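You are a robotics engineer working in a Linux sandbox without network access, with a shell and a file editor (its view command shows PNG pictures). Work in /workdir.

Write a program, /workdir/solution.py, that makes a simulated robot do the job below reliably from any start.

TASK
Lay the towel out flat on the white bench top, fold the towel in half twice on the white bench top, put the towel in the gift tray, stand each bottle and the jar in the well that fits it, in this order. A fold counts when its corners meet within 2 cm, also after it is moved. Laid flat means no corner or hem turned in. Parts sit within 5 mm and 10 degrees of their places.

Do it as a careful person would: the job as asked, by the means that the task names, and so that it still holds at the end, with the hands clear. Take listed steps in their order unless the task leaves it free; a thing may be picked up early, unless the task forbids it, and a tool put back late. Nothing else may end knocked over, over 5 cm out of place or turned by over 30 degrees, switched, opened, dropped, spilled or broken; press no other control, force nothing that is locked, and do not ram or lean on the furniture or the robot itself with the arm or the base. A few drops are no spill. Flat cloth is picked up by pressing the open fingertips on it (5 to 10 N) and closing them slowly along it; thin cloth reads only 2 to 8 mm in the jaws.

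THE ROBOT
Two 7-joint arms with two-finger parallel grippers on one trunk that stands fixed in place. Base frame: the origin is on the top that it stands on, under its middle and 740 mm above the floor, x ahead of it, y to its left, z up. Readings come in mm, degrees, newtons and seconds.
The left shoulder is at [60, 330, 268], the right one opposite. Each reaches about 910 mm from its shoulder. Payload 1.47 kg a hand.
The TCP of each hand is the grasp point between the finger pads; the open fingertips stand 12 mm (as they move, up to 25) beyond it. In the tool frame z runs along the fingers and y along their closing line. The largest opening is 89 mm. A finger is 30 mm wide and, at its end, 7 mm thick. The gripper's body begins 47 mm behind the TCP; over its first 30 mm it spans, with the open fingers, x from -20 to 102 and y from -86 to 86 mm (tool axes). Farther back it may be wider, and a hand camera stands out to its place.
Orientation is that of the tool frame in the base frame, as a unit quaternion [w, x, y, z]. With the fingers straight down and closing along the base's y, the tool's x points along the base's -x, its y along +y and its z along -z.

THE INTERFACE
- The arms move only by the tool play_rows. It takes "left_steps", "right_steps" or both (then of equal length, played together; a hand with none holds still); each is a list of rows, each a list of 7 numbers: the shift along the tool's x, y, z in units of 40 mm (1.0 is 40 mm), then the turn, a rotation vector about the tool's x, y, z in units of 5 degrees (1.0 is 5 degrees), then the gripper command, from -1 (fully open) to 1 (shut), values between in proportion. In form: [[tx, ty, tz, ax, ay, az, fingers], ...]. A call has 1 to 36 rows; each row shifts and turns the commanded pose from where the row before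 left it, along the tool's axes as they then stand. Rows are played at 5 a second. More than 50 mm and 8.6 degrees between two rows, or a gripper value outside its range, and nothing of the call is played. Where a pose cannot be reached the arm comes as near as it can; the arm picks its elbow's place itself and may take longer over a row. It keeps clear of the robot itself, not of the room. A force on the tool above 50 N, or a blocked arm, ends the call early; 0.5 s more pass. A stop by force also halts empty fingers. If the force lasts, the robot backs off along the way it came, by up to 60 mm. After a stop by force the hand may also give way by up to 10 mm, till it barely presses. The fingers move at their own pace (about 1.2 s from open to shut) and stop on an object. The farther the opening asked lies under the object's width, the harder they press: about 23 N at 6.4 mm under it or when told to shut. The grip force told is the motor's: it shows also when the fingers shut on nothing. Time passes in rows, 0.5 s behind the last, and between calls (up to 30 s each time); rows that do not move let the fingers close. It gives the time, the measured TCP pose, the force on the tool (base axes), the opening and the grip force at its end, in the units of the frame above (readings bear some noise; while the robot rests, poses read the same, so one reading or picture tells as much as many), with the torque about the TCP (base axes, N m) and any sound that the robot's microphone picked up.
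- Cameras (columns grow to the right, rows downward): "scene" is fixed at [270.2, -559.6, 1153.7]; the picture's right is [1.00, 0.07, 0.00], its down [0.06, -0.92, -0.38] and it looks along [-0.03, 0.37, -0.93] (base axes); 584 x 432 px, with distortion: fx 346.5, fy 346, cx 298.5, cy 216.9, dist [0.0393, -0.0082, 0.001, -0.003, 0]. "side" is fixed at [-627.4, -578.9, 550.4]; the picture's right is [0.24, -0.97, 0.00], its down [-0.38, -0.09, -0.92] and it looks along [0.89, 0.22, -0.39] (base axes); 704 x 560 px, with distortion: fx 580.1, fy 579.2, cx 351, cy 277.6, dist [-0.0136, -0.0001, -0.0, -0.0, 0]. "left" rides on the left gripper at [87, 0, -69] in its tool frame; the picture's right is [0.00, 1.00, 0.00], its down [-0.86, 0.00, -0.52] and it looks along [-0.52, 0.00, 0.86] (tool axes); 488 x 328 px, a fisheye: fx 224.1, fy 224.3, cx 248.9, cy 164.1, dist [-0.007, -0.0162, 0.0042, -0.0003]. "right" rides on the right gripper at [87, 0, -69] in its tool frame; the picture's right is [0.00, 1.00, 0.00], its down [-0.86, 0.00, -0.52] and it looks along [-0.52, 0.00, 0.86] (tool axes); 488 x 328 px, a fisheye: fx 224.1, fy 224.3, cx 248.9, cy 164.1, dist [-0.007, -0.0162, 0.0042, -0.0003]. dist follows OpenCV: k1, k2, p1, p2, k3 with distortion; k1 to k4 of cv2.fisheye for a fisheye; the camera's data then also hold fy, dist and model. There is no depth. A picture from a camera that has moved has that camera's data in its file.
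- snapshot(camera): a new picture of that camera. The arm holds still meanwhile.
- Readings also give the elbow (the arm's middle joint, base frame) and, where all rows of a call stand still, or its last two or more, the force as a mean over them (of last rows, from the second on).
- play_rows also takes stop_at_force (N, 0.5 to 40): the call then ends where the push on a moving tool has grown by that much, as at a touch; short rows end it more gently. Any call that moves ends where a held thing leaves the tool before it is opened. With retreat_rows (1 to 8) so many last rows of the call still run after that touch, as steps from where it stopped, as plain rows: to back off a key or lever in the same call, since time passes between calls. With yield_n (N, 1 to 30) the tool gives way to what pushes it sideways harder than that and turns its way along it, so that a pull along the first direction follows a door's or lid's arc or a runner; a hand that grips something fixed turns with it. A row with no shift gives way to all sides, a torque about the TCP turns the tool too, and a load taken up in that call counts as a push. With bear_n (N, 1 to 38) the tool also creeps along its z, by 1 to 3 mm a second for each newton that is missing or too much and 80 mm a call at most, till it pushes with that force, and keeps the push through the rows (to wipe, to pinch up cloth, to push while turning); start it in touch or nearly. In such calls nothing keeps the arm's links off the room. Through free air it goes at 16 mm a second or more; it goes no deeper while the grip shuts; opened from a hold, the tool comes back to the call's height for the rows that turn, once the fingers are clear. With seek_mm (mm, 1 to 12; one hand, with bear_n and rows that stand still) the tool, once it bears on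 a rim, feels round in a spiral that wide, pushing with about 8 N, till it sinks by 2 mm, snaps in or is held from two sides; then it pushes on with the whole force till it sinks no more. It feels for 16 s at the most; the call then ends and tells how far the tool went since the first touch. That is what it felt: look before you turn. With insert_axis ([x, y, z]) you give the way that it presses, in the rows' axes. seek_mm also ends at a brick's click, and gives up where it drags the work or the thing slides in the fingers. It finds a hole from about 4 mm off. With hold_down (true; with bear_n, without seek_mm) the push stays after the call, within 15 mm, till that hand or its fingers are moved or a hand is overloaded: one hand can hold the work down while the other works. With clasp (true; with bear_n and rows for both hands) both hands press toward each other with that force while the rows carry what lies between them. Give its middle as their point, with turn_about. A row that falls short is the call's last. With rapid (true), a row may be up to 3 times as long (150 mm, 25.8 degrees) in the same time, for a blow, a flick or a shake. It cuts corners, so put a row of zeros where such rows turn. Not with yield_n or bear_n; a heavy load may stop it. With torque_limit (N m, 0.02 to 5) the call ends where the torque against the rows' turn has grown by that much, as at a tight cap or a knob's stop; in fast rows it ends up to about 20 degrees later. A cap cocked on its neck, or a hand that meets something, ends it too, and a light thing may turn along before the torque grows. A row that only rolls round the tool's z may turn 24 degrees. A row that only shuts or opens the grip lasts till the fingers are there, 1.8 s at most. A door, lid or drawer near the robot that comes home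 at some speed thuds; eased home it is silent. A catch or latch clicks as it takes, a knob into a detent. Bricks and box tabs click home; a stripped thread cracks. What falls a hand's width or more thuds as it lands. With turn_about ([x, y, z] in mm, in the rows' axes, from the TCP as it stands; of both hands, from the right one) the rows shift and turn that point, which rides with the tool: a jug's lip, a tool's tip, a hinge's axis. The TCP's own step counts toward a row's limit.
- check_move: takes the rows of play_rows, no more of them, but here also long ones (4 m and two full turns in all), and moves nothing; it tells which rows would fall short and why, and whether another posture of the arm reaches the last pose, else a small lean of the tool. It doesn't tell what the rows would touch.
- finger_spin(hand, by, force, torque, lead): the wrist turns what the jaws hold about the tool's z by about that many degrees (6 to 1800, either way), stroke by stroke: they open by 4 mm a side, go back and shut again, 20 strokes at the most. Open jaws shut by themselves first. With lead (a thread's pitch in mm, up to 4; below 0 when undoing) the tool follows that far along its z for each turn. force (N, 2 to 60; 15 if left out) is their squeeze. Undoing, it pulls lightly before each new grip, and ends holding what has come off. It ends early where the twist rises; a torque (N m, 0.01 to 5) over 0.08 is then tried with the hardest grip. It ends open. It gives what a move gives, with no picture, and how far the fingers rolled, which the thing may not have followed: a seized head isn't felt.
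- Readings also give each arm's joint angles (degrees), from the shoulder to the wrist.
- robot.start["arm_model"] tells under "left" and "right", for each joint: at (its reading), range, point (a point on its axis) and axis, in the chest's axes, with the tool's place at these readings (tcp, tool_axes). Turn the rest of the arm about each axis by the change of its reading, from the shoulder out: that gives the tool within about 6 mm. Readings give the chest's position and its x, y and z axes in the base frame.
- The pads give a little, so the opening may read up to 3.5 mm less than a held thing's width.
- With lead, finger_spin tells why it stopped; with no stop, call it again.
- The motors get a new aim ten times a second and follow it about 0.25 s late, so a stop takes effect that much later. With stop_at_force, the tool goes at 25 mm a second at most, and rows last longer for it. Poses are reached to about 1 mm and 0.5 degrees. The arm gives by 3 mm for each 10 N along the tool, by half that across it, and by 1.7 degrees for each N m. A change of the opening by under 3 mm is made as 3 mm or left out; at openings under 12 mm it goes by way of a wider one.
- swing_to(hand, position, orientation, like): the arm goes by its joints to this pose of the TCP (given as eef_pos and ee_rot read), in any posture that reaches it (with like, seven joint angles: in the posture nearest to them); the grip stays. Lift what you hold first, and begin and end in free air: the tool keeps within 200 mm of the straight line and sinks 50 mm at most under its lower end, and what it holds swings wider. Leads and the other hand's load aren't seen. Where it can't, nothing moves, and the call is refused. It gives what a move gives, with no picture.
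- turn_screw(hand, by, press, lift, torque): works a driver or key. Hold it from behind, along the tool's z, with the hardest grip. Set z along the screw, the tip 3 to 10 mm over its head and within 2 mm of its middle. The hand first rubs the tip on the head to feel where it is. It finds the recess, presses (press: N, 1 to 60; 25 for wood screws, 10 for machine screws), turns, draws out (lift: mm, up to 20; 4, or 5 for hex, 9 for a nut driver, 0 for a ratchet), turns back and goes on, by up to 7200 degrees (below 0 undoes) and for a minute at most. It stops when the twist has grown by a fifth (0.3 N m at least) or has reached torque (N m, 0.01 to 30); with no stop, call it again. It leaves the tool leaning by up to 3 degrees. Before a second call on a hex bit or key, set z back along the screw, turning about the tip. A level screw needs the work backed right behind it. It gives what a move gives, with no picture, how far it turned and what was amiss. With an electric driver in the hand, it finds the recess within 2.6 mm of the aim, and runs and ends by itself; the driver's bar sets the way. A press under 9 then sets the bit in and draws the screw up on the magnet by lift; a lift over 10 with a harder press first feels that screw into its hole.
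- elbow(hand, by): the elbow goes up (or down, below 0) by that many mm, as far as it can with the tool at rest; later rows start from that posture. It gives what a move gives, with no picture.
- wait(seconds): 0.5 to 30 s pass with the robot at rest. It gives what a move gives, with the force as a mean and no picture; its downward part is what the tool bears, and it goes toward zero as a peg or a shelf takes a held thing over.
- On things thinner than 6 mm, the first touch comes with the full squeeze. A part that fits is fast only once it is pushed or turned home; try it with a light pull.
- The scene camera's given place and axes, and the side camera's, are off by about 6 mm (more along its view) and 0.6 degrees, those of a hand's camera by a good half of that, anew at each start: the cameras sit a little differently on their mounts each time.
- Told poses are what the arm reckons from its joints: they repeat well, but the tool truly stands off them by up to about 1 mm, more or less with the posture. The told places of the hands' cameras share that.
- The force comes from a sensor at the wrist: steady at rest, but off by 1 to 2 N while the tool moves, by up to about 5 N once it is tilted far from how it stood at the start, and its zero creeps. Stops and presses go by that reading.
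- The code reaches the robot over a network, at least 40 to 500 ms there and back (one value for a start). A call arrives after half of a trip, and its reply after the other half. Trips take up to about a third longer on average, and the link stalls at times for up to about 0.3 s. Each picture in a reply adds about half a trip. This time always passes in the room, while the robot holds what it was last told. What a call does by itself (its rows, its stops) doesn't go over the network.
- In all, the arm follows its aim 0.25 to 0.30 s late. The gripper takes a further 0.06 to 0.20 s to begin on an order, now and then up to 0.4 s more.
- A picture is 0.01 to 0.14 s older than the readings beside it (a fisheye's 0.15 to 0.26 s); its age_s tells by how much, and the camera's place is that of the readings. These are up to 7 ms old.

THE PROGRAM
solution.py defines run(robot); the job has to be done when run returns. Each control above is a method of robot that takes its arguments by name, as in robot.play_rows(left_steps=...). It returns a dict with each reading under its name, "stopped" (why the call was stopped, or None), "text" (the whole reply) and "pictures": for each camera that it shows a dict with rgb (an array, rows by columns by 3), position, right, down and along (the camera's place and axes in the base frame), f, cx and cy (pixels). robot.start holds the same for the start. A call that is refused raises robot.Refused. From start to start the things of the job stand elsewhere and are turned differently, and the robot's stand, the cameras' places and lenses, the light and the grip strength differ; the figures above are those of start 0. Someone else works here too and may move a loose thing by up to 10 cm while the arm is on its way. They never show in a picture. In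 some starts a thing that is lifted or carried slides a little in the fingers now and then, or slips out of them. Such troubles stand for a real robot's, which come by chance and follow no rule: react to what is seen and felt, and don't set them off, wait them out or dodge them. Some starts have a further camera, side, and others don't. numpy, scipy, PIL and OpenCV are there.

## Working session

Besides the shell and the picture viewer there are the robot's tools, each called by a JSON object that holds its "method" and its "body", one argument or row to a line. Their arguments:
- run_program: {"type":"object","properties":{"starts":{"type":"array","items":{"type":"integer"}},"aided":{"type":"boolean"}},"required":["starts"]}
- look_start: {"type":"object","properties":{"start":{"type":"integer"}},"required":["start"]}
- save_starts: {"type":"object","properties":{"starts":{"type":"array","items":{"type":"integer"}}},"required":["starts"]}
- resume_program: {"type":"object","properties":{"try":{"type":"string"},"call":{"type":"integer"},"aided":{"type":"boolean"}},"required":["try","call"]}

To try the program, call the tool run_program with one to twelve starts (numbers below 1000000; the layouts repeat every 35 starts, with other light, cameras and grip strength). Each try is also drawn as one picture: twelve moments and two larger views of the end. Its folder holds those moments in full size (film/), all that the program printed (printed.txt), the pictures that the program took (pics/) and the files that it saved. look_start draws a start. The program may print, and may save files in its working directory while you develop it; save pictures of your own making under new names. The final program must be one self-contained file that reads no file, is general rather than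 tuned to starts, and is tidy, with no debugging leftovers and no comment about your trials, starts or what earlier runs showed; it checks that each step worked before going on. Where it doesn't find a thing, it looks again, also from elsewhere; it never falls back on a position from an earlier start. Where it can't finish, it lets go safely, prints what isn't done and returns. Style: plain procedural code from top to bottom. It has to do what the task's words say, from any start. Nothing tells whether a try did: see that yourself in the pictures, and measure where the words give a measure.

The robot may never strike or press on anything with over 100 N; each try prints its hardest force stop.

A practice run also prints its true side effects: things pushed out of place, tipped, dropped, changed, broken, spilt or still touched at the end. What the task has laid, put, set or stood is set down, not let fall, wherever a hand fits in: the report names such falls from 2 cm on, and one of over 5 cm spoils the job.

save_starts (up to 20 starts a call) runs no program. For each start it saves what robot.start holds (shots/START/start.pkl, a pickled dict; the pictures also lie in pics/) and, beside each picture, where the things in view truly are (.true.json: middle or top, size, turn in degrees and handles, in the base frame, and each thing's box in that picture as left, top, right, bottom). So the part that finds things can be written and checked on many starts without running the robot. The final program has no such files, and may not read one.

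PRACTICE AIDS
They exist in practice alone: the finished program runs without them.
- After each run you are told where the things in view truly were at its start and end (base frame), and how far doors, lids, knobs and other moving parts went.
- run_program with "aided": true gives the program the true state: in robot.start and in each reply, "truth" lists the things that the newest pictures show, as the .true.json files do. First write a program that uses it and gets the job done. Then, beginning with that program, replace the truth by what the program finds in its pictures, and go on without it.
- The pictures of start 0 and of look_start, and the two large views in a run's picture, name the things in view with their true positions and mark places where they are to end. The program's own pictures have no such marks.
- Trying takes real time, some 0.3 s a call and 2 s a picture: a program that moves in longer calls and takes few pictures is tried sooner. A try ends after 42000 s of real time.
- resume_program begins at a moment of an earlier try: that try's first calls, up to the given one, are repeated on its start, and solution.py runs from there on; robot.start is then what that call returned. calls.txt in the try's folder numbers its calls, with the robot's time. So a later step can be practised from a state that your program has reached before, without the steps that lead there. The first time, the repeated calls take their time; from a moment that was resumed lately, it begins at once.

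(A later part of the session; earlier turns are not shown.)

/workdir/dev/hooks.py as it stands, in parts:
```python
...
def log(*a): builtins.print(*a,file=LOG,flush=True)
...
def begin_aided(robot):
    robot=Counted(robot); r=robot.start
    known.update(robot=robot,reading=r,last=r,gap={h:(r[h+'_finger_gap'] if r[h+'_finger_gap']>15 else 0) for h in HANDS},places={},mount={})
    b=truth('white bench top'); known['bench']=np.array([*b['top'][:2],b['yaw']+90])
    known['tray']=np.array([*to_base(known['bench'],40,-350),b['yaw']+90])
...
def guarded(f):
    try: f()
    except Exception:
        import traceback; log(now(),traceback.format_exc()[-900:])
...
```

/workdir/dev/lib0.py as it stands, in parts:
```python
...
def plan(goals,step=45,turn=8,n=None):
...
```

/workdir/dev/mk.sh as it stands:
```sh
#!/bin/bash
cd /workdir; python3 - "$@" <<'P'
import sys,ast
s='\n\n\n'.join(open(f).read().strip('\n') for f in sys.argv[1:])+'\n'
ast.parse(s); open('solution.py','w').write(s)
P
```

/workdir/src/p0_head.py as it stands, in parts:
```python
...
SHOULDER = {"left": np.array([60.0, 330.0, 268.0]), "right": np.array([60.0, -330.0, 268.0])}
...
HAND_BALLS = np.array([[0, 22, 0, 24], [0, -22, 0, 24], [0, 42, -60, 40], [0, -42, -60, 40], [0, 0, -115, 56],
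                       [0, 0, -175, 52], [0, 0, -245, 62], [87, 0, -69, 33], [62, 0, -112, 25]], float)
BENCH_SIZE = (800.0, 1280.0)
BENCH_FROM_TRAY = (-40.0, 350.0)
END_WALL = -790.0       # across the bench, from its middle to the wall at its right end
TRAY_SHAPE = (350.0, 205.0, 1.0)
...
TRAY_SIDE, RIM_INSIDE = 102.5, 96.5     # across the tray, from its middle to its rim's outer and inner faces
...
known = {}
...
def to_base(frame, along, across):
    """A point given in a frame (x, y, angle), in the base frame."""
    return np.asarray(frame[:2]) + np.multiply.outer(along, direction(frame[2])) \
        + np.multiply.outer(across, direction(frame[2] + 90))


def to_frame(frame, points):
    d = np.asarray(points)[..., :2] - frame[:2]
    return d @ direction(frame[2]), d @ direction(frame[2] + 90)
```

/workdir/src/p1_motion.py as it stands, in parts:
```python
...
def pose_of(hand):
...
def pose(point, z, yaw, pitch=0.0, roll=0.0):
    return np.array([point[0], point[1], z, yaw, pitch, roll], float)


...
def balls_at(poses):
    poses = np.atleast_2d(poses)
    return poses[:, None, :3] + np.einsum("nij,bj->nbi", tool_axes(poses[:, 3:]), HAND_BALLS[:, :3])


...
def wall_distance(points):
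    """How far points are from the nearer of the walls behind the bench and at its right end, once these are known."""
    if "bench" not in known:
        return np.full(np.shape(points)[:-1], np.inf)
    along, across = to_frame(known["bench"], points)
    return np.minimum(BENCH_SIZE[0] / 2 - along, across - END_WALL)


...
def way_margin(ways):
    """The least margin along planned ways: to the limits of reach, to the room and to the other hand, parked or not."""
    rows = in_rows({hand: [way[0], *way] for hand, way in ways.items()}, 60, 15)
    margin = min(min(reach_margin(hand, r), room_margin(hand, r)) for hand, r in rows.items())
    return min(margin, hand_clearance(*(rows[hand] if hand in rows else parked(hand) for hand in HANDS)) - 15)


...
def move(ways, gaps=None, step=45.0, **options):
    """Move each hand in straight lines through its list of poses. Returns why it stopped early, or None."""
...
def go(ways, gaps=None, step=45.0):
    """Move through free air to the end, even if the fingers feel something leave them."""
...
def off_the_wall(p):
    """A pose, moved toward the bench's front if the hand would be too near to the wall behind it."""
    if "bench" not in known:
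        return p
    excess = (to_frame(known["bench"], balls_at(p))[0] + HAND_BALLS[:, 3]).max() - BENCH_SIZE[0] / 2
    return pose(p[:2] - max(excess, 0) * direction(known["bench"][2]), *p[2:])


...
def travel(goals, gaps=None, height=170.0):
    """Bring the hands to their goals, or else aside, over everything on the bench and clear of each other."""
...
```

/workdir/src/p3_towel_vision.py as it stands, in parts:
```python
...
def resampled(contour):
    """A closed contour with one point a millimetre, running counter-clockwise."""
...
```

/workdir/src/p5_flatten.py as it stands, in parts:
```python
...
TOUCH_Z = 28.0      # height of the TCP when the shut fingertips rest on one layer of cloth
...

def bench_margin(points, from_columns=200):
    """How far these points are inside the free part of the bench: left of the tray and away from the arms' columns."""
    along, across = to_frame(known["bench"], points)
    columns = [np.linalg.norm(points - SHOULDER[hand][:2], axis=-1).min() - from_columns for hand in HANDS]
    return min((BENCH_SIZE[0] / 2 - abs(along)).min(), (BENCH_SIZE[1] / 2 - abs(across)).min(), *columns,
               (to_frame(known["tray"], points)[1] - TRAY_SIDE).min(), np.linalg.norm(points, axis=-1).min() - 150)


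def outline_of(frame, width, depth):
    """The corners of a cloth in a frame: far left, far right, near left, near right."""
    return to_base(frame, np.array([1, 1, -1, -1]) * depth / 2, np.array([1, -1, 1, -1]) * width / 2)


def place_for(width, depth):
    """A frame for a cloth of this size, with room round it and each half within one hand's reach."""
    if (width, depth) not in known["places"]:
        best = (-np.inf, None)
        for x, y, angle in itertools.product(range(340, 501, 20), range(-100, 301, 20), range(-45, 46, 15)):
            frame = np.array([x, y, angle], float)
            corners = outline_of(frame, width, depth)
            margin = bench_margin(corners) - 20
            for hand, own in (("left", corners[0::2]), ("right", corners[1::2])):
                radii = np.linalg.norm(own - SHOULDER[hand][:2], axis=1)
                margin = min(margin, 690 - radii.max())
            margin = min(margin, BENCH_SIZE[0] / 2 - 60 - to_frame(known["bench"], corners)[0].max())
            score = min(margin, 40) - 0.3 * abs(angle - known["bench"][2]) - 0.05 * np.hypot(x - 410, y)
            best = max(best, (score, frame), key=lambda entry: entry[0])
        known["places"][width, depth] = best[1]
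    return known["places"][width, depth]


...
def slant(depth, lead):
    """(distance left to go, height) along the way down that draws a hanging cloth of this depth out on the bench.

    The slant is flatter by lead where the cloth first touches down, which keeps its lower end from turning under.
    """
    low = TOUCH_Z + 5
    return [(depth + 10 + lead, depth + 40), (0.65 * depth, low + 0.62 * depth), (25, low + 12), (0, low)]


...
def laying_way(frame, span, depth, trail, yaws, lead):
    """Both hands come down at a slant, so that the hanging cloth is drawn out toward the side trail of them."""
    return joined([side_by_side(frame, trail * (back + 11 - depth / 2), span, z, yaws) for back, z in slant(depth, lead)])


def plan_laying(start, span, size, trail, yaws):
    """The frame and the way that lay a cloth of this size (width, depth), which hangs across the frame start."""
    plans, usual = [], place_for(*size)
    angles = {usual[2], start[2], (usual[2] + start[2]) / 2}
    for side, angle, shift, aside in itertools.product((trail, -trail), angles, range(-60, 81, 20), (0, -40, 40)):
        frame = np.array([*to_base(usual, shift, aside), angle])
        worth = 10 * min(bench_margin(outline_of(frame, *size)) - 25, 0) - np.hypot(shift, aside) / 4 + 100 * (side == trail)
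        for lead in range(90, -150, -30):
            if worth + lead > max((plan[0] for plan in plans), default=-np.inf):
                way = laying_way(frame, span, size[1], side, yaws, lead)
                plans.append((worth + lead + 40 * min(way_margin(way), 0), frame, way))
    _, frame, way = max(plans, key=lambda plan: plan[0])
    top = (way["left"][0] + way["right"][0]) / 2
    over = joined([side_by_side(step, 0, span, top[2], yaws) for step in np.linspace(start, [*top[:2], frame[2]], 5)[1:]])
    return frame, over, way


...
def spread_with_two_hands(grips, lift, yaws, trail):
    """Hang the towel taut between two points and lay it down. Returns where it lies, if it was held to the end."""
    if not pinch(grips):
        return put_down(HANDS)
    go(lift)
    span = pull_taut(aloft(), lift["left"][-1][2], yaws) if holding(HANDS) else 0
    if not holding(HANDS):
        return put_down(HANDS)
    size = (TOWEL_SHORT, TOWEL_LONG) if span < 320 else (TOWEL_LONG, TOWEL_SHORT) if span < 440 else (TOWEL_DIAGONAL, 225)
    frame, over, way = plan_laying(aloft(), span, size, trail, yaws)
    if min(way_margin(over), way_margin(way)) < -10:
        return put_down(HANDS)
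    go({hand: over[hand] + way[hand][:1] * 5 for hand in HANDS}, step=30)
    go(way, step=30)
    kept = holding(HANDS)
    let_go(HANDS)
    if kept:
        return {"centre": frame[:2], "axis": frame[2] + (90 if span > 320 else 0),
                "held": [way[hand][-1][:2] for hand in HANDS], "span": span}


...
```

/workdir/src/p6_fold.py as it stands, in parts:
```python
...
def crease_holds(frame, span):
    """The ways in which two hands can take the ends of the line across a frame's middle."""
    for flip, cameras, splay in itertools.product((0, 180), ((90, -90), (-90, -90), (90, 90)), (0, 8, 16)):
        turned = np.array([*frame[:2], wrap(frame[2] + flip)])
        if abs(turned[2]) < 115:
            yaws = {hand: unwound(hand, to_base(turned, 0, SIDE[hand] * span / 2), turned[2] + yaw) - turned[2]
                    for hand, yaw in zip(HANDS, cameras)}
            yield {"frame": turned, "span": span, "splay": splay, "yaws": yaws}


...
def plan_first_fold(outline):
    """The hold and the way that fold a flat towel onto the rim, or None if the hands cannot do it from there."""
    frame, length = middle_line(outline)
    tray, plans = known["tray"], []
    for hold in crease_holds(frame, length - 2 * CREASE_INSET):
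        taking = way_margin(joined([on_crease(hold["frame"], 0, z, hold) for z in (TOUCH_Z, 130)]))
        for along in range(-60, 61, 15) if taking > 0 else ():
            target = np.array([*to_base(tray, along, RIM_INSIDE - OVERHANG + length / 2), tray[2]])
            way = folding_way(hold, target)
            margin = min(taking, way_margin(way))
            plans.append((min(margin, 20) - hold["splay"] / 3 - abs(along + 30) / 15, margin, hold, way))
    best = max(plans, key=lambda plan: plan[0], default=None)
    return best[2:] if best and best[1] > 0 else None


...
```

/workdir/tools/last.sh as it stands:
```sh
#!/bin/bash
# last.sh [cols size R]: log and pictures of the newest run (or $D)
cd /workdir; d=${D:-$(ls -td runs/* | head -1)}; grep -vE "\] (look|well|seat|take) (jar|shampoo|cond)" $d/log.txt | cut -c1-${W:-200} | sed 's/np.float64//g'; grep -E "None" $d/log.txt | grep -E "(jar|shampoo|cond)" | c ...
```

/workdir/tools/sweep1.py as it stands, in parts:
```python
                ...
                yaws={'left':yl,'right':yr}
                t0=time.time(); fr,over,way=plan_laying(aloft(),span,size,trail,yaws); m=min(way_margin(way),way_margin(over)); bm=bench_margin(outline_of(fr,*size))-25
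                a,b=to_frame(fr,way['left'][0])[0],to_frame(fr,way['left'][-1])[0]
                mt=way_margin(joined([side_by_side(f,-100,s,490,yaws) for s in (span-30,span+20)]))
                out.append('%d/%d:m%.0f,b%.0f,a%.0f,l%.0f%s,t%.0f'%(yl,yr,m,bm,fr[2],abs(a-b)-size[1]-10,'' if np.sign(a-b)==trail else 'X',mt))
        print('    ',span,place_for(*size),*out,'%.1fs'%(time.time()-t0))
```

```bash
cd /workdir; python3 - <<'E'
s=open('src/p5_flatten.py').read()
old=s[s.index('def bench_margin('):s.index('def outline_of')]
new='''def bench_margin(points, nearer=0):
    """How far these points are inside the free part of the bench: left of the tray, away from the columns and the mast."""
    along, across = to_frame(known["bench"], points)
    posts = [(SHOULDER["left"][:2], 200), (SHOULDER["right"][:2], 200), (np.zeros(2), 150)]
    return min((BENCH_SIZE[0] / 2 - abs(along)).min(), (BENCH_SIZE[1] / 2 - abs(across)).min(),
               (to_frame(known["tray"], points)[1] - TRAY_SIDE).min(),
               *(np.linalg.norm(points - post, axis=-1).min() - room + nearer for post, room in posts))


'''
s=s.replace(old,new)
old=s[s.index('    plans, usual = [], place_for(*size)'):s.index('    _, frame, way = max(plans, key=lambda plan: plan[0])\n    top')]
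new='''    best, usual = (-np.inf,), place_for(*size)
    for side, slew, shift, aside in itertools.product((trail, -trail), (0, -15), range(-100, 81, 20), (0, -40, 40)):
        frame = np.array([*to_base(usual, shift, aside), usual[2] + slew])
        corners = outline_of(frame, *size)
        place = 10 * min(bench_margin(corners, 45) - 15, 0) + min(bench_margin(corners), 25) / 2 \\
            - np.hypot(shift, aside) / 4 + 2 * slew + 150 * (side == trail)
        for lead in 90, 60, 45, 30, 15, 0, -30, -60, -120:
            worth = place + np.interp(lead, (-120, 15, 60, 90), (-400, 0, 70, 85))
            if worth > best[0]:
                way = laying_way(frame, span, size[1], side, yaws, lead)
                best = max(best, (worth + 40 * min(way_margin(way), 0), frame, way), key=lambda plan: plan[0])
'''
s=s.replace(old,new).replace("    _, frame, way = max(plans, key=lambda plan: plan[0])\n    top","    _, frame, way = best\n    top")
open('src/p5_flatten.py','w').write(s)
s=open('tools/sweep1.py').read()
s=s.replace("bm=bench_margin(outline_of(fr,*size))-25","bm=bench_margin(outline_of(fr,*size)); nf='NOFOLD' if span==410 and m>-10 and not plan_first_fold(resampled(outline_of(fr,440,272)[[0,1,3,2]])) else ''; tt=time.time()-t0").replace("'' if np.sign(a-b)==trail else 'X'","('' if np.sign(a-b)==trail else 'X')+nf")
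s=s.replace("b%.0f,a%.0f,l","b%.0f,%s,l").replace("bm,fr[2],","bm,'%d|%d|%d'%tuple(fr),").replace("                out.append('%d/%d:m","                if mt>0: out.append('%d/%d:m").replace("%s,t%.0f'%(yl","%s'%(yl").replace("+nf,mt))","+nf))")
open('tools/sweep1.py','w').write(s)
E
python3 tools/sweep1.py | grep -vE '^   [lr] |^     480' | cut -c1-330
```

```text
(360, -600, 0) frame [420.   0.   0.] flat [440.   0.   0.] park [265. 535.   0.] [ 265. -535.    0.] 0.2s
     245 [420.   0.   0.] 45/-45:m9,b28,400|0|0,l90X 45/135:m9,b-5,400|-40|0,l45X -135/-45:m9,b-5,400|40|0,l45X -135/135:m1,b51,440|0|0,l45X -45/45:m6,b28,400|0|0,l60 1.3s
     410 [440.   0.   0.] 45/-45:m8,b32,400|0|0,l60 45/135:m8,b32,400|0|0,l60 -135/-45:m8,b32,400|0|0,l60 -135/135:m3,b32,400|0|0,l90 -45/45:m43,b68,440|0|0,l90 -45/-135:m6,b92,480|-40|0,l90 135/45:m6,b92,480|40|0,l90 135/-135:m0,b84,500|0|0,l90 0.2s
(360, -400, 0) frame [420.  40.   0.] flat [440.   0.   0.] park [265. 535.   0.] [ 265. -535.    0.] 0.3s
     245 [420.   0.   0.] 45/-45:m9,b28,400|0|0,l90X 45/135:m9,b-5,400|-40|0,l45X -135/-45:m9,b-5,400|40|0,l45X -135/135:m1,b51,440|0|0,l45X -45/45:m6,b28,400|0|0,l60 1.1s
     410 [440.   0.   0.] 45/-45:m8,b32,400|0|0,l60 45/135:m8,b32,400|0|0,l60 -135/-45:m8,b32,400|0|0,l60 -135/135:m3,b32,400|0|0,l90 -45/45:m43,b68,440|0|0,l90 -45/-135:m6,b38,480|-40|0,l90 135/45:m6,b92,480|40|0,l90 135/-135:m0,b78,500|0|0,l90 0.3s
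(360, -300, 0) frame [420. 140.   0.] flat [460. 100.   0.] park [265. 535.   0.] [ 265. -535.    0.] 0.2s
     245 [420.   0.   0.] 45/-45:m9,b28,400|0|0,l90X 45/135:m9,b-5,400|-40|0,l45X -135/-45:m9,b-5,400|40|0,l45X -135/135:m1,b51,440|0|0,l45X -45/45:m6,b28,400|0|0,l60 135/45:m3,b9,400|0|-15,l0 1.1s
     410 [460. 100.   0.] 45/-45:m8,b4,400|100|0,l60 45/135:m8,b4,400|100|0,l60 -135/-45:m8,b4,400|100|0,l60 -135/135:m3,b4,400|100|0,l90 -45/45:m15,b64,460|100|0,l90 135/45:m9,b78,480|100|0,l90 0.4s
(360, -250, 0) frame [400. 200.   0.] flat [460. 140.   0.] park [265. 535.   0.] [ 265. -535.    0.] 0.2s
     245 [420.  20.   0.] 45/-45:m11,b11,400|20|0,l60X 45/135:m3,b11,400|20|0,l0X -135/-45:m2,b11,400|20|0,l30X -135/135:m1,b32,440|20|0,l30X -45/45:m1,b11,400|20|0,l45 135/45:m10,b-18,400|60|-15,l-30 1.3s
     410 [460. 140.   0.] 45/-45:m8,b16,400|180|0,l60 45/135:m8,b16,400|180|0,l60 -135/-45:m8,b16,400|180|0,l60 -135/135:m3,b6,400|140|0,l90 -45/45:m9,b66,460|140|0,l90 135/45:m9,b66,460|140|0,l90 0.7s
(360, -200, 0) frame [400. 240.   0.] flat [440. 200.   0.] park [265. 535.   0.] [ 265. -535.    0.] 0.2s
     245 [440.  60.   0.] 45/-45:m5,b-20,400|60|0,l30X 45/135:m-4,b-6,420|60|0,l15X -135/-45:m5,b-20,400|60|0,l30X -135/135:m1,b9,440|60|0,l30X -45/45:m9,b-20,400|60|0,l15 135/45:m10,b-32,400|100|-15,l-30 1.4s
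     410 [440. 200.   0.] 45/-45:m6,b23,400|200|0,l60 45/135:m6,b23,400|200|0,l60 -135/-45:m6,b23,400|200|0,l60 -135/135:m6,b23,400|200|0,l60 -45/45:m16,b78,460|200|0,l90 135/45:m16,b78,460|200|0,l90 0.9s
(360, -150, 0) frame [400. 300.   0.] flat [440. 240.   0.] park [265. 535.   0.] [ 304. -419.   20.] 0.2s
     245 [460. 100.   0.] 1.1s
     410 [440. 240.   0.] 45/-45:m2,b25,380|240|0,l60 45/135:m2,b25,380|240|0,l60 -135/-45:m2,b25,380|240|0,l60 -135/135:m2,b25,380|240|0,l60 -45/45:m19,b68,440|240|0,l90 135/45:m19,b68,440|240|0,l90 1.0s
(310, -550, 0) frame [420.   0.   0.] flat [440.   0.   0.] park [265. 535.   0.] [ 265. -535.    0.] 0.2s
     245 [380.   0.   0.] 45/-45:m1,b-5,300|0|0,l0 45/135:m1,b-26,360|-40|0,l15X -135/-45:m1,b-26,360|40|0,l15X -135/135:m4,b10,360|0|0,l-60 -45/45:m0,b10,360|0|0,l30 1.2s
     410 [440.   0.   0.] 45/-45:m13,b-3,360|0|0,l45 45/135:m13,b-3,360|0|0,l45 -135/-45:m13,b-3,360|0|0,l45 -135/135:m3,b14,380|0|0,l60 -45/45:m10,b68,440|0|0,l90 -45/-135:m10,b54,440|-40|0,l45 135/45:m-0,b30,420|0|-15,l90 135/-135:m2,b74,460|0|0,l45 0.2s
(260, -500, 0) frame [420.   0.   0.] flat [400.   0.   0.] park [265. 535.   0.] [ 265. -535.    0.] 0.3s
     245 [340.   0.   0.] 45/-45:m1,b-5,300|0|0,l-30 45/135:m5,b10,360|0|0,l-120 -135/-45:m2,b-15,320|-40|-15,l-30X -135/135:m4,b10,360|0|0,l-60 -45/45:m0,b-5,300|0|0,l-30 1.1s
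     410 [400.   0.   0.] 45/-45:m8,b-3,360|0|0,l0 45/135:m8,b-3,360|0|0,l0 -135/-45:m8,b-3,360|0|0,l0 -135/135:m3,b-3,360|0|0,l30 -45/45:m0,b32,400|0|0,l90 -45/-135:m0,b16,400|-40|0,l15 135/45:m4,b23,360|40|-15,l45 135/-135:m4,b50,420|0|0,l0 0.3s
(607, -382, 45) frame [420.   0.  45.] flat [440. -40.  45.] park [268. 233. -75.] [ 265. -535.    0.] 0.2s
     245 [380. -60.  45.] 45/-45:m2,b-14,365|-130|30,l15X 45/135:m11,b-14,365|-130|30,l-60X -135/-45:m11,b12,394|-102|30,l-30X -135/135:m10,b-15,351|-31|45,l-30X -45/45:m3,b12,394|-102|30,l30 -45/-135:m3,b12,394|-102|30,l30 1.1s
     410 [440. -40.  45.] 45/-45:m5,b-13,383|-96|45,l30 -135/-45:m5,b-13,383|-96|45,l30 -45/45:m7,b37,440|-40|45,l90 -45/-135:m7,b37,440|-40|45,l90 1.0s
(537, -311, 45) frame [360.  20.  45.] flat [400.  40.  45.] park [275. 330. -75.] [ 265. -535.    0.] 0.2s
     245 [380. -60.  45.] 45/-45:m-1,b4,365|-74|45,l-60X 45/135:m10,b4,365|-74|45,l-120X -135/-45:m9,b4,365|-74|45,l-60X -135/135:m10,b-15,351|-31|45,l-30X -45/45:m5,b-14,337|-45|45,l0 -45/-135:m5,b-14,337|-45|45,l0 1.1s
     410 [400.  40.  45.] 45/-45:m7,b9,385|25|45,l-30 45/135:m7,b9,385|25|45,l-30 -135/-45:m7,b9,385|25|45,l-30 -135/135:m2,b-15,343|40|45,l15NOFOLD -45/45:m9,b9,385|25|45,l0 -45/-135:m9,b9,385|25|45,l0 1.2s
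(540, -305, 43) frame [360.  20.  45.] flat [400.  60.  45.] park [275. 330. -75.] [ 265. -535.    0.] 0.2s
     245 [400. -60.  45.] 45/-45:m6,b10,385|-74|45,l-60X 45/135:m-0,b1,371|-31|45,l-60X -135/-45:m0,b-1,357|-45|45,l-30X -135/135:m6,b1,371|-31|45,l-30X -45/45:m8,b-1,357|-45|45,l0 -45/-135:m8,b-1,357|-45|45,l0 1.1s
     410 [400.  60.  45.] 45/-45:m1,b-19,357|17|45,l0 45/135:m1,b-19,357|17|45,l15 -135/-45:m3,b11,343|3|30,l30 -135/135:m1,b-19,357|17|45,l15 -45/45:m6,b20,385|45|45,l15 -45/-135:m0,b-8,371|88|45,l30NOFOLD 1.0s
(535, -315, 47) frame [360.  20.  45.] flat [380.  40.  45.] park [268. 233. -75.] [ 265. -535.    0.] 0.2s
     245 [380. -60.  45.] 45/-45:m1,b-32,380|-116|45,l-60X 45/135:m4,b-13,351|-88|45,l-120X -135/-45:m2,b4,365|-74|45,l-60X -135/135:m8,b-14,337|-45|45,l-60X -45/45:m9,b-11,323|-60|45,l-30 -45/-135:m9,b-11,323|-60|45,l-30 1.1s
     410 [380.  40.  45.] 45/-45:m5,b12,380|40|45,l-60 45/135:m5,b12,380|40|45,l-60 -135/-45:m12,b-8,365|25|45,l-30 -135/135:m3,b12,380|40|45,l-30 -45/45:m2,b-8,365|25|45,l-30 -45/-135:m2,b-8,365|25|45,l-30 0.9s
```

```bash
cd /workdir; cat > /tmp/probe.py <<'E'
def job():
    b=known['bench']
    for yaw,z in ((0,300),(45,300),(90,300),(45,60)):
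        p=pose(to_base(b,250,-100),z,b[2]+yaw); travel({'right':p},{'right':0})
        st=move({'right':[pose(to_base(b,400,-100),z,b[2]+yaw)]},step=10,stop_at_force=2)
        q=pose_of('right'); log(yaw,z,st,to_frame(b,q),'model',(wall_distance(balls_at(q))-HAND_BALLS[:,3]).min())
        go({'right':[p]})
def run(robot):
    begin_aided(robot); guarded(job)
E
dev/mk.sh src/p*.py dev/hooks.py /tmp/probe.py
```

```text
(no output)
```

{"method": "run_program", "body": {
  "starts": [104],
  "aided": true
}}

```text
start 104: the program ran to its end; ended at 43 s after 14 calls; force stops 0; side effects: none; picture: runs/090_start104/film.png
truly, at the start (base frame, mm): towel middle [137.0, 114.0, 20.0], its own corners [[198.0, 91.0, 3.0], [144.0, 203.0, 4.0], [-9.0, 67.0, 3.0], [240.0, 44.0, 23.0]], 27% lying open; white bench top top [262.0, -92.0, 0.0], turned -45.0 degrees; tray top [515.0, -334.0, 5.0], turned -45.0 degrees; round conditioner bottle middle [623.0, -504.0, 44.0], turned 139.0 degrees; small shampoo bottle middle [737.0, -365.0, 51.0], turned -10.0 degrees; small mask jar middle [381.0, -573.0, 23.0], turned -168.0 degrees; gift tray middle [537.0, -311.0, 13.0], turned -45.0 degrees
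truly, at the end (base frame, mm): towel middle [137.0, 114.0, 20.0], its own corners [[198.0, 91.0, 3.0], [144.0, 203.0, 4.0], [-9.0, 67.0, 3.0], [240.0, 44.0, 23.0]], 27% lying open; white bench top top [262.0, -92.0, 0.0], turned -45.0 degrees; tray top [515.0, -334.0, 5.0], turned -45.0 degrees; round conditioner bottle middle [623.0, -504.0, 44.0], turned 139.0 degrees; small shampoo bottle middle [737.0, -365.0, 51.0], turned -10.0 degrees; small mask jar middle [381.0, -573.0, 23.0], turned -168.0 degrees; gift tray middle [537.0, -311.0, 13.0], turned -45.0 degrees
```

```bash
cd /workdir; cat $(ls -td runs/* | head -1)/log.txt
```

```text
0 300 stopped in row 9 (right hand): the force on the tool changed by as much as was asked; the commanded pose now lies on the row's line, as far along as the tool got (np.float64(322.2992708648284), np.float64(-99.98489885977781)) model -41.65809951119303
   SHORT [c7 18s] right hand out of reach, approached as far as the arm can: row 10 (row 10: the arm is stretched; short by 3.0 mm and 0.0 degrees)
45 300 stopped in row 11 (right hand): the force on the tool changed by as much as was asked; the commanded pose now lies on the row's line, as far along as the tool got (np.float64(350.0885673654597), np.float64(-106.84383463728732)) model -40.06634750441157
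   SHORT [c10 27s] right hand out of reach, approached as far as the arm can: row 11 (row 11: the arm is stretched; short by 12.0 mm and 0.0 degrees)
90 300 a pose was out of reach (np.float64(348.60364312496796), np.float64(-99.13637072235396)) model -29.954923802646874
45 60 stopped in row 12 (right hand): the force on the tool changed by as much as was asked; the commanded pose now lies on the row's line, as far along as the tool got (np.float64(344.7852665065606), np.float64(-100.26774157225243)) model -38.97650741727631
```

```bash
cd /workdir; sed -i 's/for yaw,z in ((0,300),(45,300),(90,300),(45,60)):/for yaw,z in ((0,300),(90,200),(135,200)):/; s/,-100)/,-200)/g' /tmp/probe.py; dev/mk.sh src/p*.py dev/hooks.py /tmp/probe.py
```

```text
(no output)
```

{"method": "run_program", "body": {
  "starts": [61,37,44],
  "aided": true
}}

```text
start 61: the program ran to its end; ended at 32 s after 9 calls; force stops 0; side effects: none; picture: runs/091_start61/film.png
truly, at the start (base frame, mm): towel middle [188.0, 87.0, 20.0], its own corners [[190.0, 25.0, 3.0], [286.0, 105.0, 3.0], [106.0, 186.0, 3.0], [159.0, -34.0, 14.0]], 31% lying open; white bench top top [220.0, -150.0, 0.0], turned -90.0 degrees; tray top [228.0, -500.0, 5.0], turned -90.0 degrees; round conditioner bottle middle [358.0, -655.0, 44.0], turned -118.0 degrees; small shampoo bottle middle [235.0, -716.0, 51.0], turned -132.0 degrees; small mask jar middle [66.0, -685.0, 23.0], turned -108.0 degrees
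truly, at the end (base frame, mm): towel middle [188.0, 87.0, 20.0], its own corners [[190.0, 25.0, 3.0], [286.0, 105.0, 3.0], [106.0, 186.0, 3.0], [159.0, -34.0, 14.0]], 31% lying open; white bench top top [220.0, -150.0, 0.0], turned -90.0 degrees; tray top [228.0, -500.0, 5.0], turned -90.0 degrees; round conditioner bottle middle [358.0, -655.0, 44.0], turned -118.0 degrees; small shampoo bottle middle [235.0, -716.0, 51.0], turned -132.0 degrees; small mask jar middle [66.0, -685.0, 23.0], turned -108.0 degrees; gift tray middle [260.0, -500.0, 13.0], turned -90.0 degrees

start 37: the program ran to its end; ended at 34 s after 9 calls; force stops 0; side effects: none; picture: runs/091_start37/film.png
truly, at the start (base frame, mm): towel middle [279.0, -8.0, 21.0], its own corners [[247.0, -84.0, 3.0], [358.0, 3.0, 3.0], [205.0, 133.0, 3.0], [263.0, -108.0, 41.0]], 28% lying open; white bench top top [270.0, -200.0, 0.0], turned -90.0 degrees; tray top [278.0, -550.0, 5.0], turned -90.0 degrees; round conditioner bottle middle [231.0, -705.0, 44.0], turned 61.0 degrees; small shampoo bottle middle [42.0, -653.0, 51.0], turned -20.0 degrees; small mask jar middle [137.0, -794.0, 23.0], turned 92.0 degrees
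truly, at the end (base frame, mm): towel middle [279.0, -8.0, 21.0], its own corners [[247.0, -84.0, 3.0], [358.0, 3.0, 3.0], [205.0, 133.0, 3.0], [263.0, -108.0, 41.0]], 28% lying open; white bench top top [270.0, -200.0, 0.0], turned -90.0 degrees; tray top [278.0, -550.0, 5.0], turned -90.0 degrees; round conditioner bottle middle [231.0, -705.0, 44.0], turned 61.0 degrees; small shampoo bottle middle [42.0, -653.0, 51.0], turned -20.0 degrees; small mask jar middle [137.0, -794.0, 23.0], turned 92.0 degrees; gift tray middle [310.0, -550.0, 13.0], turned -90.0 degrees

start 44: the program ran to its end; ended at 30 s after 11 calls; force stops 0; side effects: none; picture: runs/091_start44/film.png
truly, at the start (base frame, mm): towel middle [199.0, 30.0, 19.0], its own corners [[236.0, -47.0, 3.0], [250.0, 94.0, 3.0], [53.0, 80.0, 4.0], [234.0, -90.0, 17.0]], 29% lying open; white bench top top [332.0, -163.0, 0.0], turned -45.0 degrees; tray top [585.0, -405.0, 5.0], turned -45.0 degrees; round conditioner bottle middle [701.0, -589.0, 44.0], turned -147.0 degrees; small shampoo bottle middle [752.0, -510.0, 51.0], turned -60.0 degrees; small mask jar middle [515.0, -670.0, 23.0], turned 40.0 degrees; gift tray middle [608.0, -382.0, 13.0], turned -45.0 degrees
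truly, at the end (base frame, mm): towel middle [199.0, 30.0, 19.0], its own corners [[236.0, -47.0, 3.0], [250.0, 94.0, 3.0], [53.0, 80.0, 4.0], [234.0, -90.0, 17.0]], 29% lying open; white bench top top [332.0, -163.0, 0.0], turned -45.0 degrees; tray top [585.0, -405.0, 5.0], turned -45.0 degrees; round conditioner bottle middle [701.0, -589.0, 44.0], turned -147.0 degrees; small shampoo bottle middle [752.0, -510.0, 51.0], turned -60.0 degrees; small mask jar middle [515.0, -670.0, 23.0], turned 40.0 degrees; gift tray middle [608.0, -382.0, 13.0], turned -45.0 degrees
```

```bash
cd /workdir; for d in $(ls -td runs/* | head -3); do echo $d; sed 's/: the force.*tool got//; s/np.float64//g' $d/log.txt | cut -c1-160; done
```

```text
runs/091_start37
0 300 stopped in row 8 (right hand) ((322.70000000000005), (-200.69999999999996)) model -41.72552272386383
   STOP [c5 16s] stopped in row 14 (right hand): the arm was blocked (hand on something outside); the commanded pose is now the measured one
90 200 stopped in row 14 (right hand): the arm was blocked (hand on something outside); the commanded pose is now the measured one ((364.4), (-201.1)) model -46
   STOP [c8 26s] stopped in row 13 (right hand): the arm was blocked (hand on something outside); the commanded pose is now the measured one
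135 200 stopped in row 13 (right hand): the arm was blocked (hand on something outside); the commanded pose is now the measured one ((364.1), (-201.399999999999
runs/091_start61
0 300 stopped in row 8 (right hand) ((321.79999999999995), (-200.49999999999997)) model -41.799999999999955
   STOP [c5 16s] stopped in row 14 (right hand): the arm was blocked (hand on something outside); the commanded pose is now the measured one
90 200 stopped in row 14 (right hand): the arm was blocked (hand on something outside); the commanded pose is now the measured one ((364.5), (-201.1999999999999
   STOP [c8 25s] stopped in row 13 (right hand): the arm was blocked (hand on something outside); the commanded pose is now the measured one
135 200 stopped in row 13 (right hand): the arm was blocked (hand on something outside); the commanded pose is now the measured one ((364.9), (-200.1)) model -3
runs/091_start44
   SHORT [c4 9s] right hand out of reach, approached as far as the arm can: row 5 (row 5: the arm is stretched; short by 9.0 mm and 0.0 degrees)
0 300 a pose was out of reach ((291.6815472394509), (-199.61624432896232)) model -11.44802953521139
   SHORT [c7 16s] right hand out of reach, approached as far as the arm can: row 9 (row 9: the arm is stretched; short by 8.0 mm and 0.0 degrees)
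90 200 a pose was out of reach ((332.2694764795587), (-199.47482297272504)) model -14.315257409274523
   SHORT [c10 24s] right hand out of reach, approached as far as the arm can: row 9 (row 9: the arm is stretched; short by 7.0 mm and 0.0 degrees)
135 200 a pose was out of reach ((333.3301366513385), (-198.13132008847057)) model -2.9095904101798737
```

```bash
cd /workdir; python3 - <<'E'
def sub(f,a,b):
    s=open(f).read(); assert a in s,(f,a); open(f,'w').write(s.replace(a,b))
sub('src/p0_head.py','END_WALL = -790.0       # across the bench, from its middle to the wall at its right end','BACK_WALL, END_WALL = 420.0, -790.0     # from the bench\'s middle to the walls behind it and at its right end')
sub('src/p1_motion.py','np.minimum(BENCH_SIZE[0] / 2 - along, across - END_WALL)','np.minimum(BACK_WALL - along, across - END_WALL)')
sub('src/p1_motion.py','HAND_BALLS[:, 3]).max() - BENCH_SIZE[0] / 2','HAND_BALLS[:, 3]).max() - BACK_WALL + 10')
sub('src/p5_flatten.py','BENCH_SIZE[0] / 2 - 60 - to_frame','BACK_WALL - 65 - to_frame')
sub('src/p5_flatten.py','''    The slant is flatter by lead where the cloth first touches down, which keeps its lower end from turning under.
    """
    low = TOUCH_Z + 5
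    return [(depth + 10 + lead, depth + 40), (0.65 * depth, low + 0.62 * depth), (25, low + 12), (0, low)]''','''    The way is longer by lead and flat where the cloth first touches down, which keeps its lower end from turning under.
    """
    low, left = TOUCH_Z + 5, min(lead, 0.45 * lead)
    return [(depth + 10 + lead, depth + 40), (depth + 10 + left, depth + 14), (depth - 40 + left, depth - 16),
            (0.65 * (depth + min(lead, 0)), low + 0.62 * depth), (25, low + 12), (0, low)]''')
sub('src/p5_flatten.py','way_margin(way)) < -10:','way_margin(way)) < -5:')
sub('src/p6_fold.py','(0, 8, 16)):','(0, 8, 16, -8)):')
sub('src/p6_fold.py','- hold["splay"] / 3','- abs(hold["splay"]) / 3')
E
python3 tools/sweep1.py | grep -vE '^     (480|245)' | cut -c1-330 | tail -28; sed -i 's/^    m_take=.*/    m_take=way_margin({"right":[jaws_at(along,TRAY_SIDE+1,z) for z in (29,130)]})/' tools/sweep.py; python3 tools/sweep.py
```

```text
(360, -150, 0) frame [400. 300.   0.] flat [440. 240.   0.] park [265. 535.   0.] [ 304. -419.   20.] 0.2s
   l w-576 m-51 [329. 455.]->[492.   6.] w85 m17 [271. 655.]->[492.  46.] 0.4s
   r w-1475 m-148 [489. -95.]->[268. 514.] w-1475 m-148 [489. -95.]->[268. 514.] 0.6s
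     410 [440. 240.   0.] 45/-45:m2,b25,380|240|0,l60 45/135:m2,b25,380|240|0,l60 -135/-45:m2,b25,380|240|0,l60 -135/135:m2,b25,380|240|0,l60 -45/45:m19,b68,440|240|0,l90 135/45:m19,b68,440|240|0,l90 1.0s
(310, -550, 0) frame [420.   0.   0.] flat [440.   0.   0.] park [265. 535.   0.] [ 265. -535.    0.] 0.2s
   l w38 m14 [310. 343.]->[ 512. -214.] w105 m21 [420. 377.]->[ 420. -270.] 0.3s
   r w105 m21 [ 420. -377.]->[420. 270.] w38 m14 [ 310. -343.]->[512. 214.] 0.5s
     410 [440.   0.   0.] 45/-45:m17,b-3,360|0|0,l60 45/135:m17,b-3,360|0|0,l60 -135/-45:m17,b-3,360|0|0,l60 -135/135:m3,b32,400|0|0,l60 -45/45:m30,b68,440|0|0,l90 -45/-135:m10,b73,460|-40|0,l60 135/45:m10,b73,460|40|0,l60 135/-135:m4,b54,480|0|0,l60 0.2s
(260, -500, 0) frame [420.   0.   0.] flat [420.   0.   0.] park [265. 535.   0.] [ 265. -535.    0.] 0.2s
   l w38 m14 [310. 343.]->[ 512. -214.] w105 m21 [420. 377.]->[ 420. -270.] 0.3s
   r w78 m21 [ 420. -322.]->[420. 270.] w38 m14 [ 310. -343.]->[512. 214.] 0.5s
     410 [420.   0.   0.] 45/-45:m13,b-3,360|0|0,l15 45/135:m13,b-3,360|0|0,l15 -135/-45:m13,b-3,360|0|0,l15 -135/135:m8,b-3,360|0|0,l45 -45/45:m0,b50,420|0|0,l90 -45/-135:m0,b35,420|-40|0,l30 135/45:m6,b33,380|40|-15,l60 135/-135:m0,b44,440|0|0,l30 0.3s
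(607, -382, 45) frame [420.   0.  45.] flat [440. -40.  45.] park [275. 330. -75.] [ 265. -535.    0.] 0.2s
   l w-5 m5 [307. 293.]->[ 359. -297.] w-2 m15 [307. 293.]->[ 359. -297.] 0.3s
   r w35 m9 [ 396. -376.]->[340. 269.] w-50 m9 [ 381. -206.]->[340. 269.] 0.4s
     410 [440. -40.  45.] 45/-45:m5,b-13,383|-96|45,l30 -135/-45:m9,b-12,355|-68|30,l60 -45/45:m7,b37,440|-40|45,l90 -45/-135:m7,b37,440|-40|45,l90 1.0s
(537, -311, 45) frame [360.  20.  45.] flat [400.  60.  45.] park [275. 330. -75.] [ 265. -535.    0.] 0.2s
   l w10 m6 [337. 286.]->[ 384. -249.] w20 m4 [304. 313.]->[ 355. -277.] 0.2s
   r w0 m12 [ 355. -275.]->[308. 261.] w-34 m5 [ 350. -215.]->[308. 261.] 0.2s
     410 [400.  60.  45.] 45/-45:m1,b-19,357|17|45,l15 45/135:m1,b-19,357|17|45,l15 -135/-45:m1,b-19,357|17|45,l15 -135/135:m1,b-19,357|17|45,l15 -45/45:m6,b20,385|45|45,l15 -45/-135:m6,b20,385|45|45,l15 1.0s
(540, -305, 43) frame [360.  20.  45.] flat [400.  60.  45.] park [275. 330. -75.] [ 265. -535.    0.] 0.2s
   l w10 m6 [337. 286.]->[ 384. -249.] w28 m14 [304. 313.]->[ 355. -277.] 0.2s
   r w0 m12 [ 355. -275.]->[308. 261.] w-34 m5 [ 350. -215.]->[308. 261.] 0.2s
     410 [400.  60.  45.] 45/-45:m1,b-19,357|17|45,l15 45/135:m1,b-19,357|17|45,l15 -135/-45:m1,b-19,357|17|45,l15 -135/135:m1,b-19,357|17|45,l15 -45/45:m9,b28,400|60|45,l30 -45/-135:m-1,b22,414|74|45,l60 1.0s
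(535, -315, 47) frame [360.  20.  45.] flat [380.  60.  45.] park [268. 233. -75.] [ 265. -535.    0.] 0.2s
   l w10 m6 [337. 286.]->[ 384. -249.] w0 m18 [308. 258.]->[ 355. -277.] 0.2s
   r w-401 m-39 [ 388. -301.]->[336. 289.] w-401 m-39 [ 388. -301.]->[336. 289.] 0.2s
     410 [380.  60.  45.] 45/-45:m1,b5,365|45|45,l-30 45/135:m1,b5,365|45|45,l-30 -135/-45:m7,b-15,351|31|45,l0 -135/135:m-1,b-15,351|31|45,l15 -45/45:m4,b5,365|45|45,l0 -45/-135:m4,b5,365|45|45,l0 1.0s
(360, -600, 0) place [440.   0.   0.] [420.   0.   0.] [420.   0.   0.] park [265. 535.   0.] [ 265. -535.    0.]
   along -30 splay 0 m_fold 55 far 506 tilt 40 m_land 105 m_take 105 m_drag 105 0.5s
(360, -400, 0) place [440.   0.   0.] [420.   0.   0.] [420.  40.   0.] park [265. 535.   0.] [ 265. -535.    0.]
   along -30 splay 0 m_fold 32 far 492 tilt 40 m_land 23 m_take 105 m_drag 105 0.5s
(360, -300, 0) place [460. 100.   0.] [420.   0.   0.] [420. 140.   0.] park [265. 535.   0.] [ 265. -535.    0.]
   along -30 splay 0 m_fold 79 far 402 tilt 40 m_land 13 m_take 105 m_drag 105 0.4s
(360, -250, 0) place [460. 140.   0.] [440.  20.   0.] [400. 200.   0.] park [265. 535.   0.] [ 265. -535.    0.]
   along -30 splay 0 m_fold 53 far 402 tilt 30 m_land 13 m_take 105 m_drag 105 0.4s
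(360, -200, 0) place [440. 200.   0.] [460.  60.   0.] [400. 240.   0.] park [265. 535.   0.] [ 265. -535.    0.]
   along -30 splay 0 m_fold 33 far 402 tilt 20 m_land 16 m_take 105 m_drag 105 0.4s
(360, -150, 0) place [440. 240.   0.] [460. 100.   0.] [400. 300.   0.] park [265. 535.   0.] [ 304. -419.   20.]
   along -30 splay 0 m_fold 31 far 356 tilt 20 m_land 12 m_take 105 m_drag 105 0.4s
(310, -550, 0) place [440.   0.   0.] [400.   0.   0.] [420.   0.   0.] park [265. 535.   0.] [ 265. -535.    0.]
   along -30 splay 0 m_fold 41 far 506 tilt 40 m_land 100 m_take 105 m_drag 68 0.4s
(260, -500, 0) place [420.   0.   0.] [360.   0.   0.] [420.   0.   0.] park [265. 535.   0.] [ 265. -535.    0.]
   along 45 splay 0 m_fold 26 far 506 tilt 40 m_land 96 m_take 105 m_drag -1 0.4s
(607, -382, 45) place [440. -40.  45.] [400. -60.  45.] [420.   0.  45.] park [275. 330. -75.] [ 265. -535.    0.]
   along -30 splay 0 m_fold 54 far 432 tilt 40 m_land 12 m_take 105 m_drag 105 0.4s
(537, -311, 45) place [400.  60.  45.] [400. -60.  45.] [360.  20.  45.] park [275. 330. -75.] [ 265. -535.    0.]
   along 45 splay 0 m_fold 20 far 402 tilt 40 m_land 21 m_take 105 m_drag 105 0.4s
```

```bash
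cd /workdir; dev/mk.sh src/p*.py dev/hooks.py
```

```text
(no output)
```

{"method": "run_program", "body": {
  "starts": [104],
  "aided": true
}}

```text
start 104: the program ran to its end; ended at 307 s after 129 calls; force stops 0; side effects: none; picture: runs/092_start104/film.png
truly, at the start (base frame, mm): towel middle [137.0, 114.0, 20.0], its own corners [[198.0, 91.0, 3.0], [144.0, 203.0, 4.0], [-9.0, 67.0, 3.0], [240.0, 44.0, 23.0]], 27% lying open; white bench top top [262.0, -92.0, 0.0], turned -45.0 degrees; tray top [515.0, -334.0, 5.0], turned -45.0 degrees; round conditioner bottle middle [623.0, -504.0, 44.0], turned 139.0 degrees; small shampoo bottle middle [737.0, -365.0, 51.0], turned -10.0 degrees; small mask jar middle [381.0, -573.0, 23.0], turned -168.0 degrees; gift tray middle [537.0, -311.0, 13.0], turned -45.0 degrees
truly, at the end (base frame, mm): towel middle [514.0, -332.0, 16.0], its own corners [[542.0, -224.0, 30.0], [547.0, -215.0, 15.0], [535.0, -215.0, 14.0], [531.0, -209.0, 8.0]], 27% lying open; white bench top top [262.0, -92.0, 0.0], turned -45.0 degrees; tray top [515.0, -334.0, 5.0], turned -45.0 degrees; round conditioner bottle middle [623.0, -504.0, 44.0], turned 139.0 degrees; small shampoo bottle middle [737.0, -365.0, 51.0], turned -10.0 degrees; small mask jar middle [381.0, -573.0, 23.0], turned -168.0 degrees
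Not done: folding the towel into the tray; standing the bottles and the jar in their wells (it did not come out right).
```

```bash
cd /workdir; tools/last.sh
```

```text
[c6 9s] tray [538.2, -312.7, 45.1] ([537.0, -311.0, 13.0], -45.0, 0)
[c18 32s] mount [0.73, 1.9, 3.81, 0.1, -0.17, 0.02] [[589.7, -165.2], [681.5, -257.2], [632.3, -207.6]]
[c20 34s] tray [537.3, -310.5, 45.0] ([537.0, -311.0, 13.0], -45.0, 0)
[c24 42s] #0 look area 0.27 True ([[198, 91, 3], [144, 203, 4], [-9, 67, 3], [240, 44, 23]], 0.27, 58.0)
[c29 54s]  pinch True l [231, 62, 56, -53] gap 4.8/26N F[0, 0, 0]
[c35 70s]  let_go l [384, -250, 36, -175] gap 4.0/27N F[0, 1, 3]
[c39 77s] #1 look area 0.49 True ([[391, 15, 3], [328, 189, 10], [376, -10, 19], [377, -274, 17]], 0.49, 31.0)
[c44 95s]  pinch True l [326, 177, 49, -185] gap 4.4/7N F[0, 0, 0]
[c51 114s]  let_go l [355, -277, 34, 5] gap 3.6/6N F[0, 0, 0]
[c56 124s] #2 look area 0.82 True ([[376, -131, 3], [353, -290, 14], [142, 82, 3], [349, 221, 3]], 0.82, 28.0)
[c62 146s]  pinch True l [160, 78, 48, -106] gap 4.0/7N F[1, -1, 0] r [356, -277, 49, 170] gap 3.6/6N F[0, 1, 0]
[c66 153s]  span 401 l [185, 134, 490, -90] gap 4.0/7N F[1, -1, 0] r [475, -155, 489, 186] gap 3.6/6N F[-1, 1, 0]
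[c69 163s]  let_go l [128, 70, 34, -90] gap 4.0/6N F[0, 0, 0] r [410, -212, 34, 186] gap 3.6/5N F[0, 0, 0]
[c75 176s] #3 look area 0.99 True ([[603, -40, 7], [408, -231, 14], [105, 66, 3], [286, 262, 4]], 1.0, 14.0)
[c75 176s] plan1 ([352.3, 13.3, 46.2], [-90.0, -90.0], 0, [98.0, 97.5]) [[238, 145, 7], [-35, 148, 14], [-39, 572, 3], [227, 582, 4]]
[c80 185s] plan1 ([352.3, 13.3, 46.2], [-90.0, -90.0], 0, [98.0, 97.5]) [[238, 145, 7], [-35, 148, 14], [-39, 572, 3], [227, 582, 4]]
[c86 205s]  pinch True l [212, 148, 50, -44] gap 4.4/27N F[0, 0, 0] r [493, -121, 50, -44] gap 4.4/27N F[0, 0, 0]
[c93 221s] strip True len 453 w 136..138 [[-39, 82, 37], [-42, 102, 52], [-36, 507, 9], [-37, 506, 3]]
[c95 224s] end ([-46.8, 83.7], [91.8, 116.3]) [537.3, -310.5, 45.0] [[-39, 82, 37], [-42, 102, 52], [-36, 507, 9], [-37, 506, 3]]
[c98 234s] take_end True r [481, -221, 56, 45] gap 6.0/21N F[-1, 1, 2] [[-33, 100, 48], [-38, 124, 46], [-36, 508, 9], [-37, 506, 3]]
[c98 234s] landing [416.5, 40.0]
[c100 238s] aim [23.1, 402.2, 40.0] [[-34, 182, 218], [-30, 219, 209], [-41, 404, 9], [-42, 404, 3]]
[c105 250s] FOLD2 [[-34, 421, 24], [-41, 421, 9], [-42, 411, 8], [-43, 409, 3]] 15
[c107 252s] packet True [27.1, 318.3] [139.7, 224.5] fill 0.95 136.1 true [24.3, 315.9] 15
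[c109 255s] #8 stagger 8.6 ([[0, 0, 3], [2, -1, 8], [13, -2, 9], [12, -9, 24]], 15)
[c113 269s] gather True r [398, -93, 37, 1] gap 16.4/27N F[0, 0, 7] [[-24, 418, 24], [-29, 421, 10], [-32, 411, 8], [-32, 409, 3]] 13
[c116 283s] CARRY True [[7, 141, 43], [8, 140, 16], [-4, 139, 11], [-8, 143, 3]] 16
[c118 286s] packet True [-23.5, 33.3] [140.0, 214.0] fill 0.90 90.0 true [-24.6, 33.8] 16
[c122 295s]  slide [19.8, -30.7, -48.0] [[64, 58, 30], [74, 61, 15], [66, 69, 14], [67, 76, 8]] 19
[c124 297s] packet True [-31.6, -0.1] [146.4, 218.5] fill 0.91 45.0 true [-31.7, 1.3] 19
[c126 301s] #11 stagger 22.7 ([[0, 0, 8], [-1, -7, 14], [7, -16, 15], [-3, -18, 30]], 19)
[c126 301s] PACK False 19
[c129 306s] clear_hands
min wall 138 458
```

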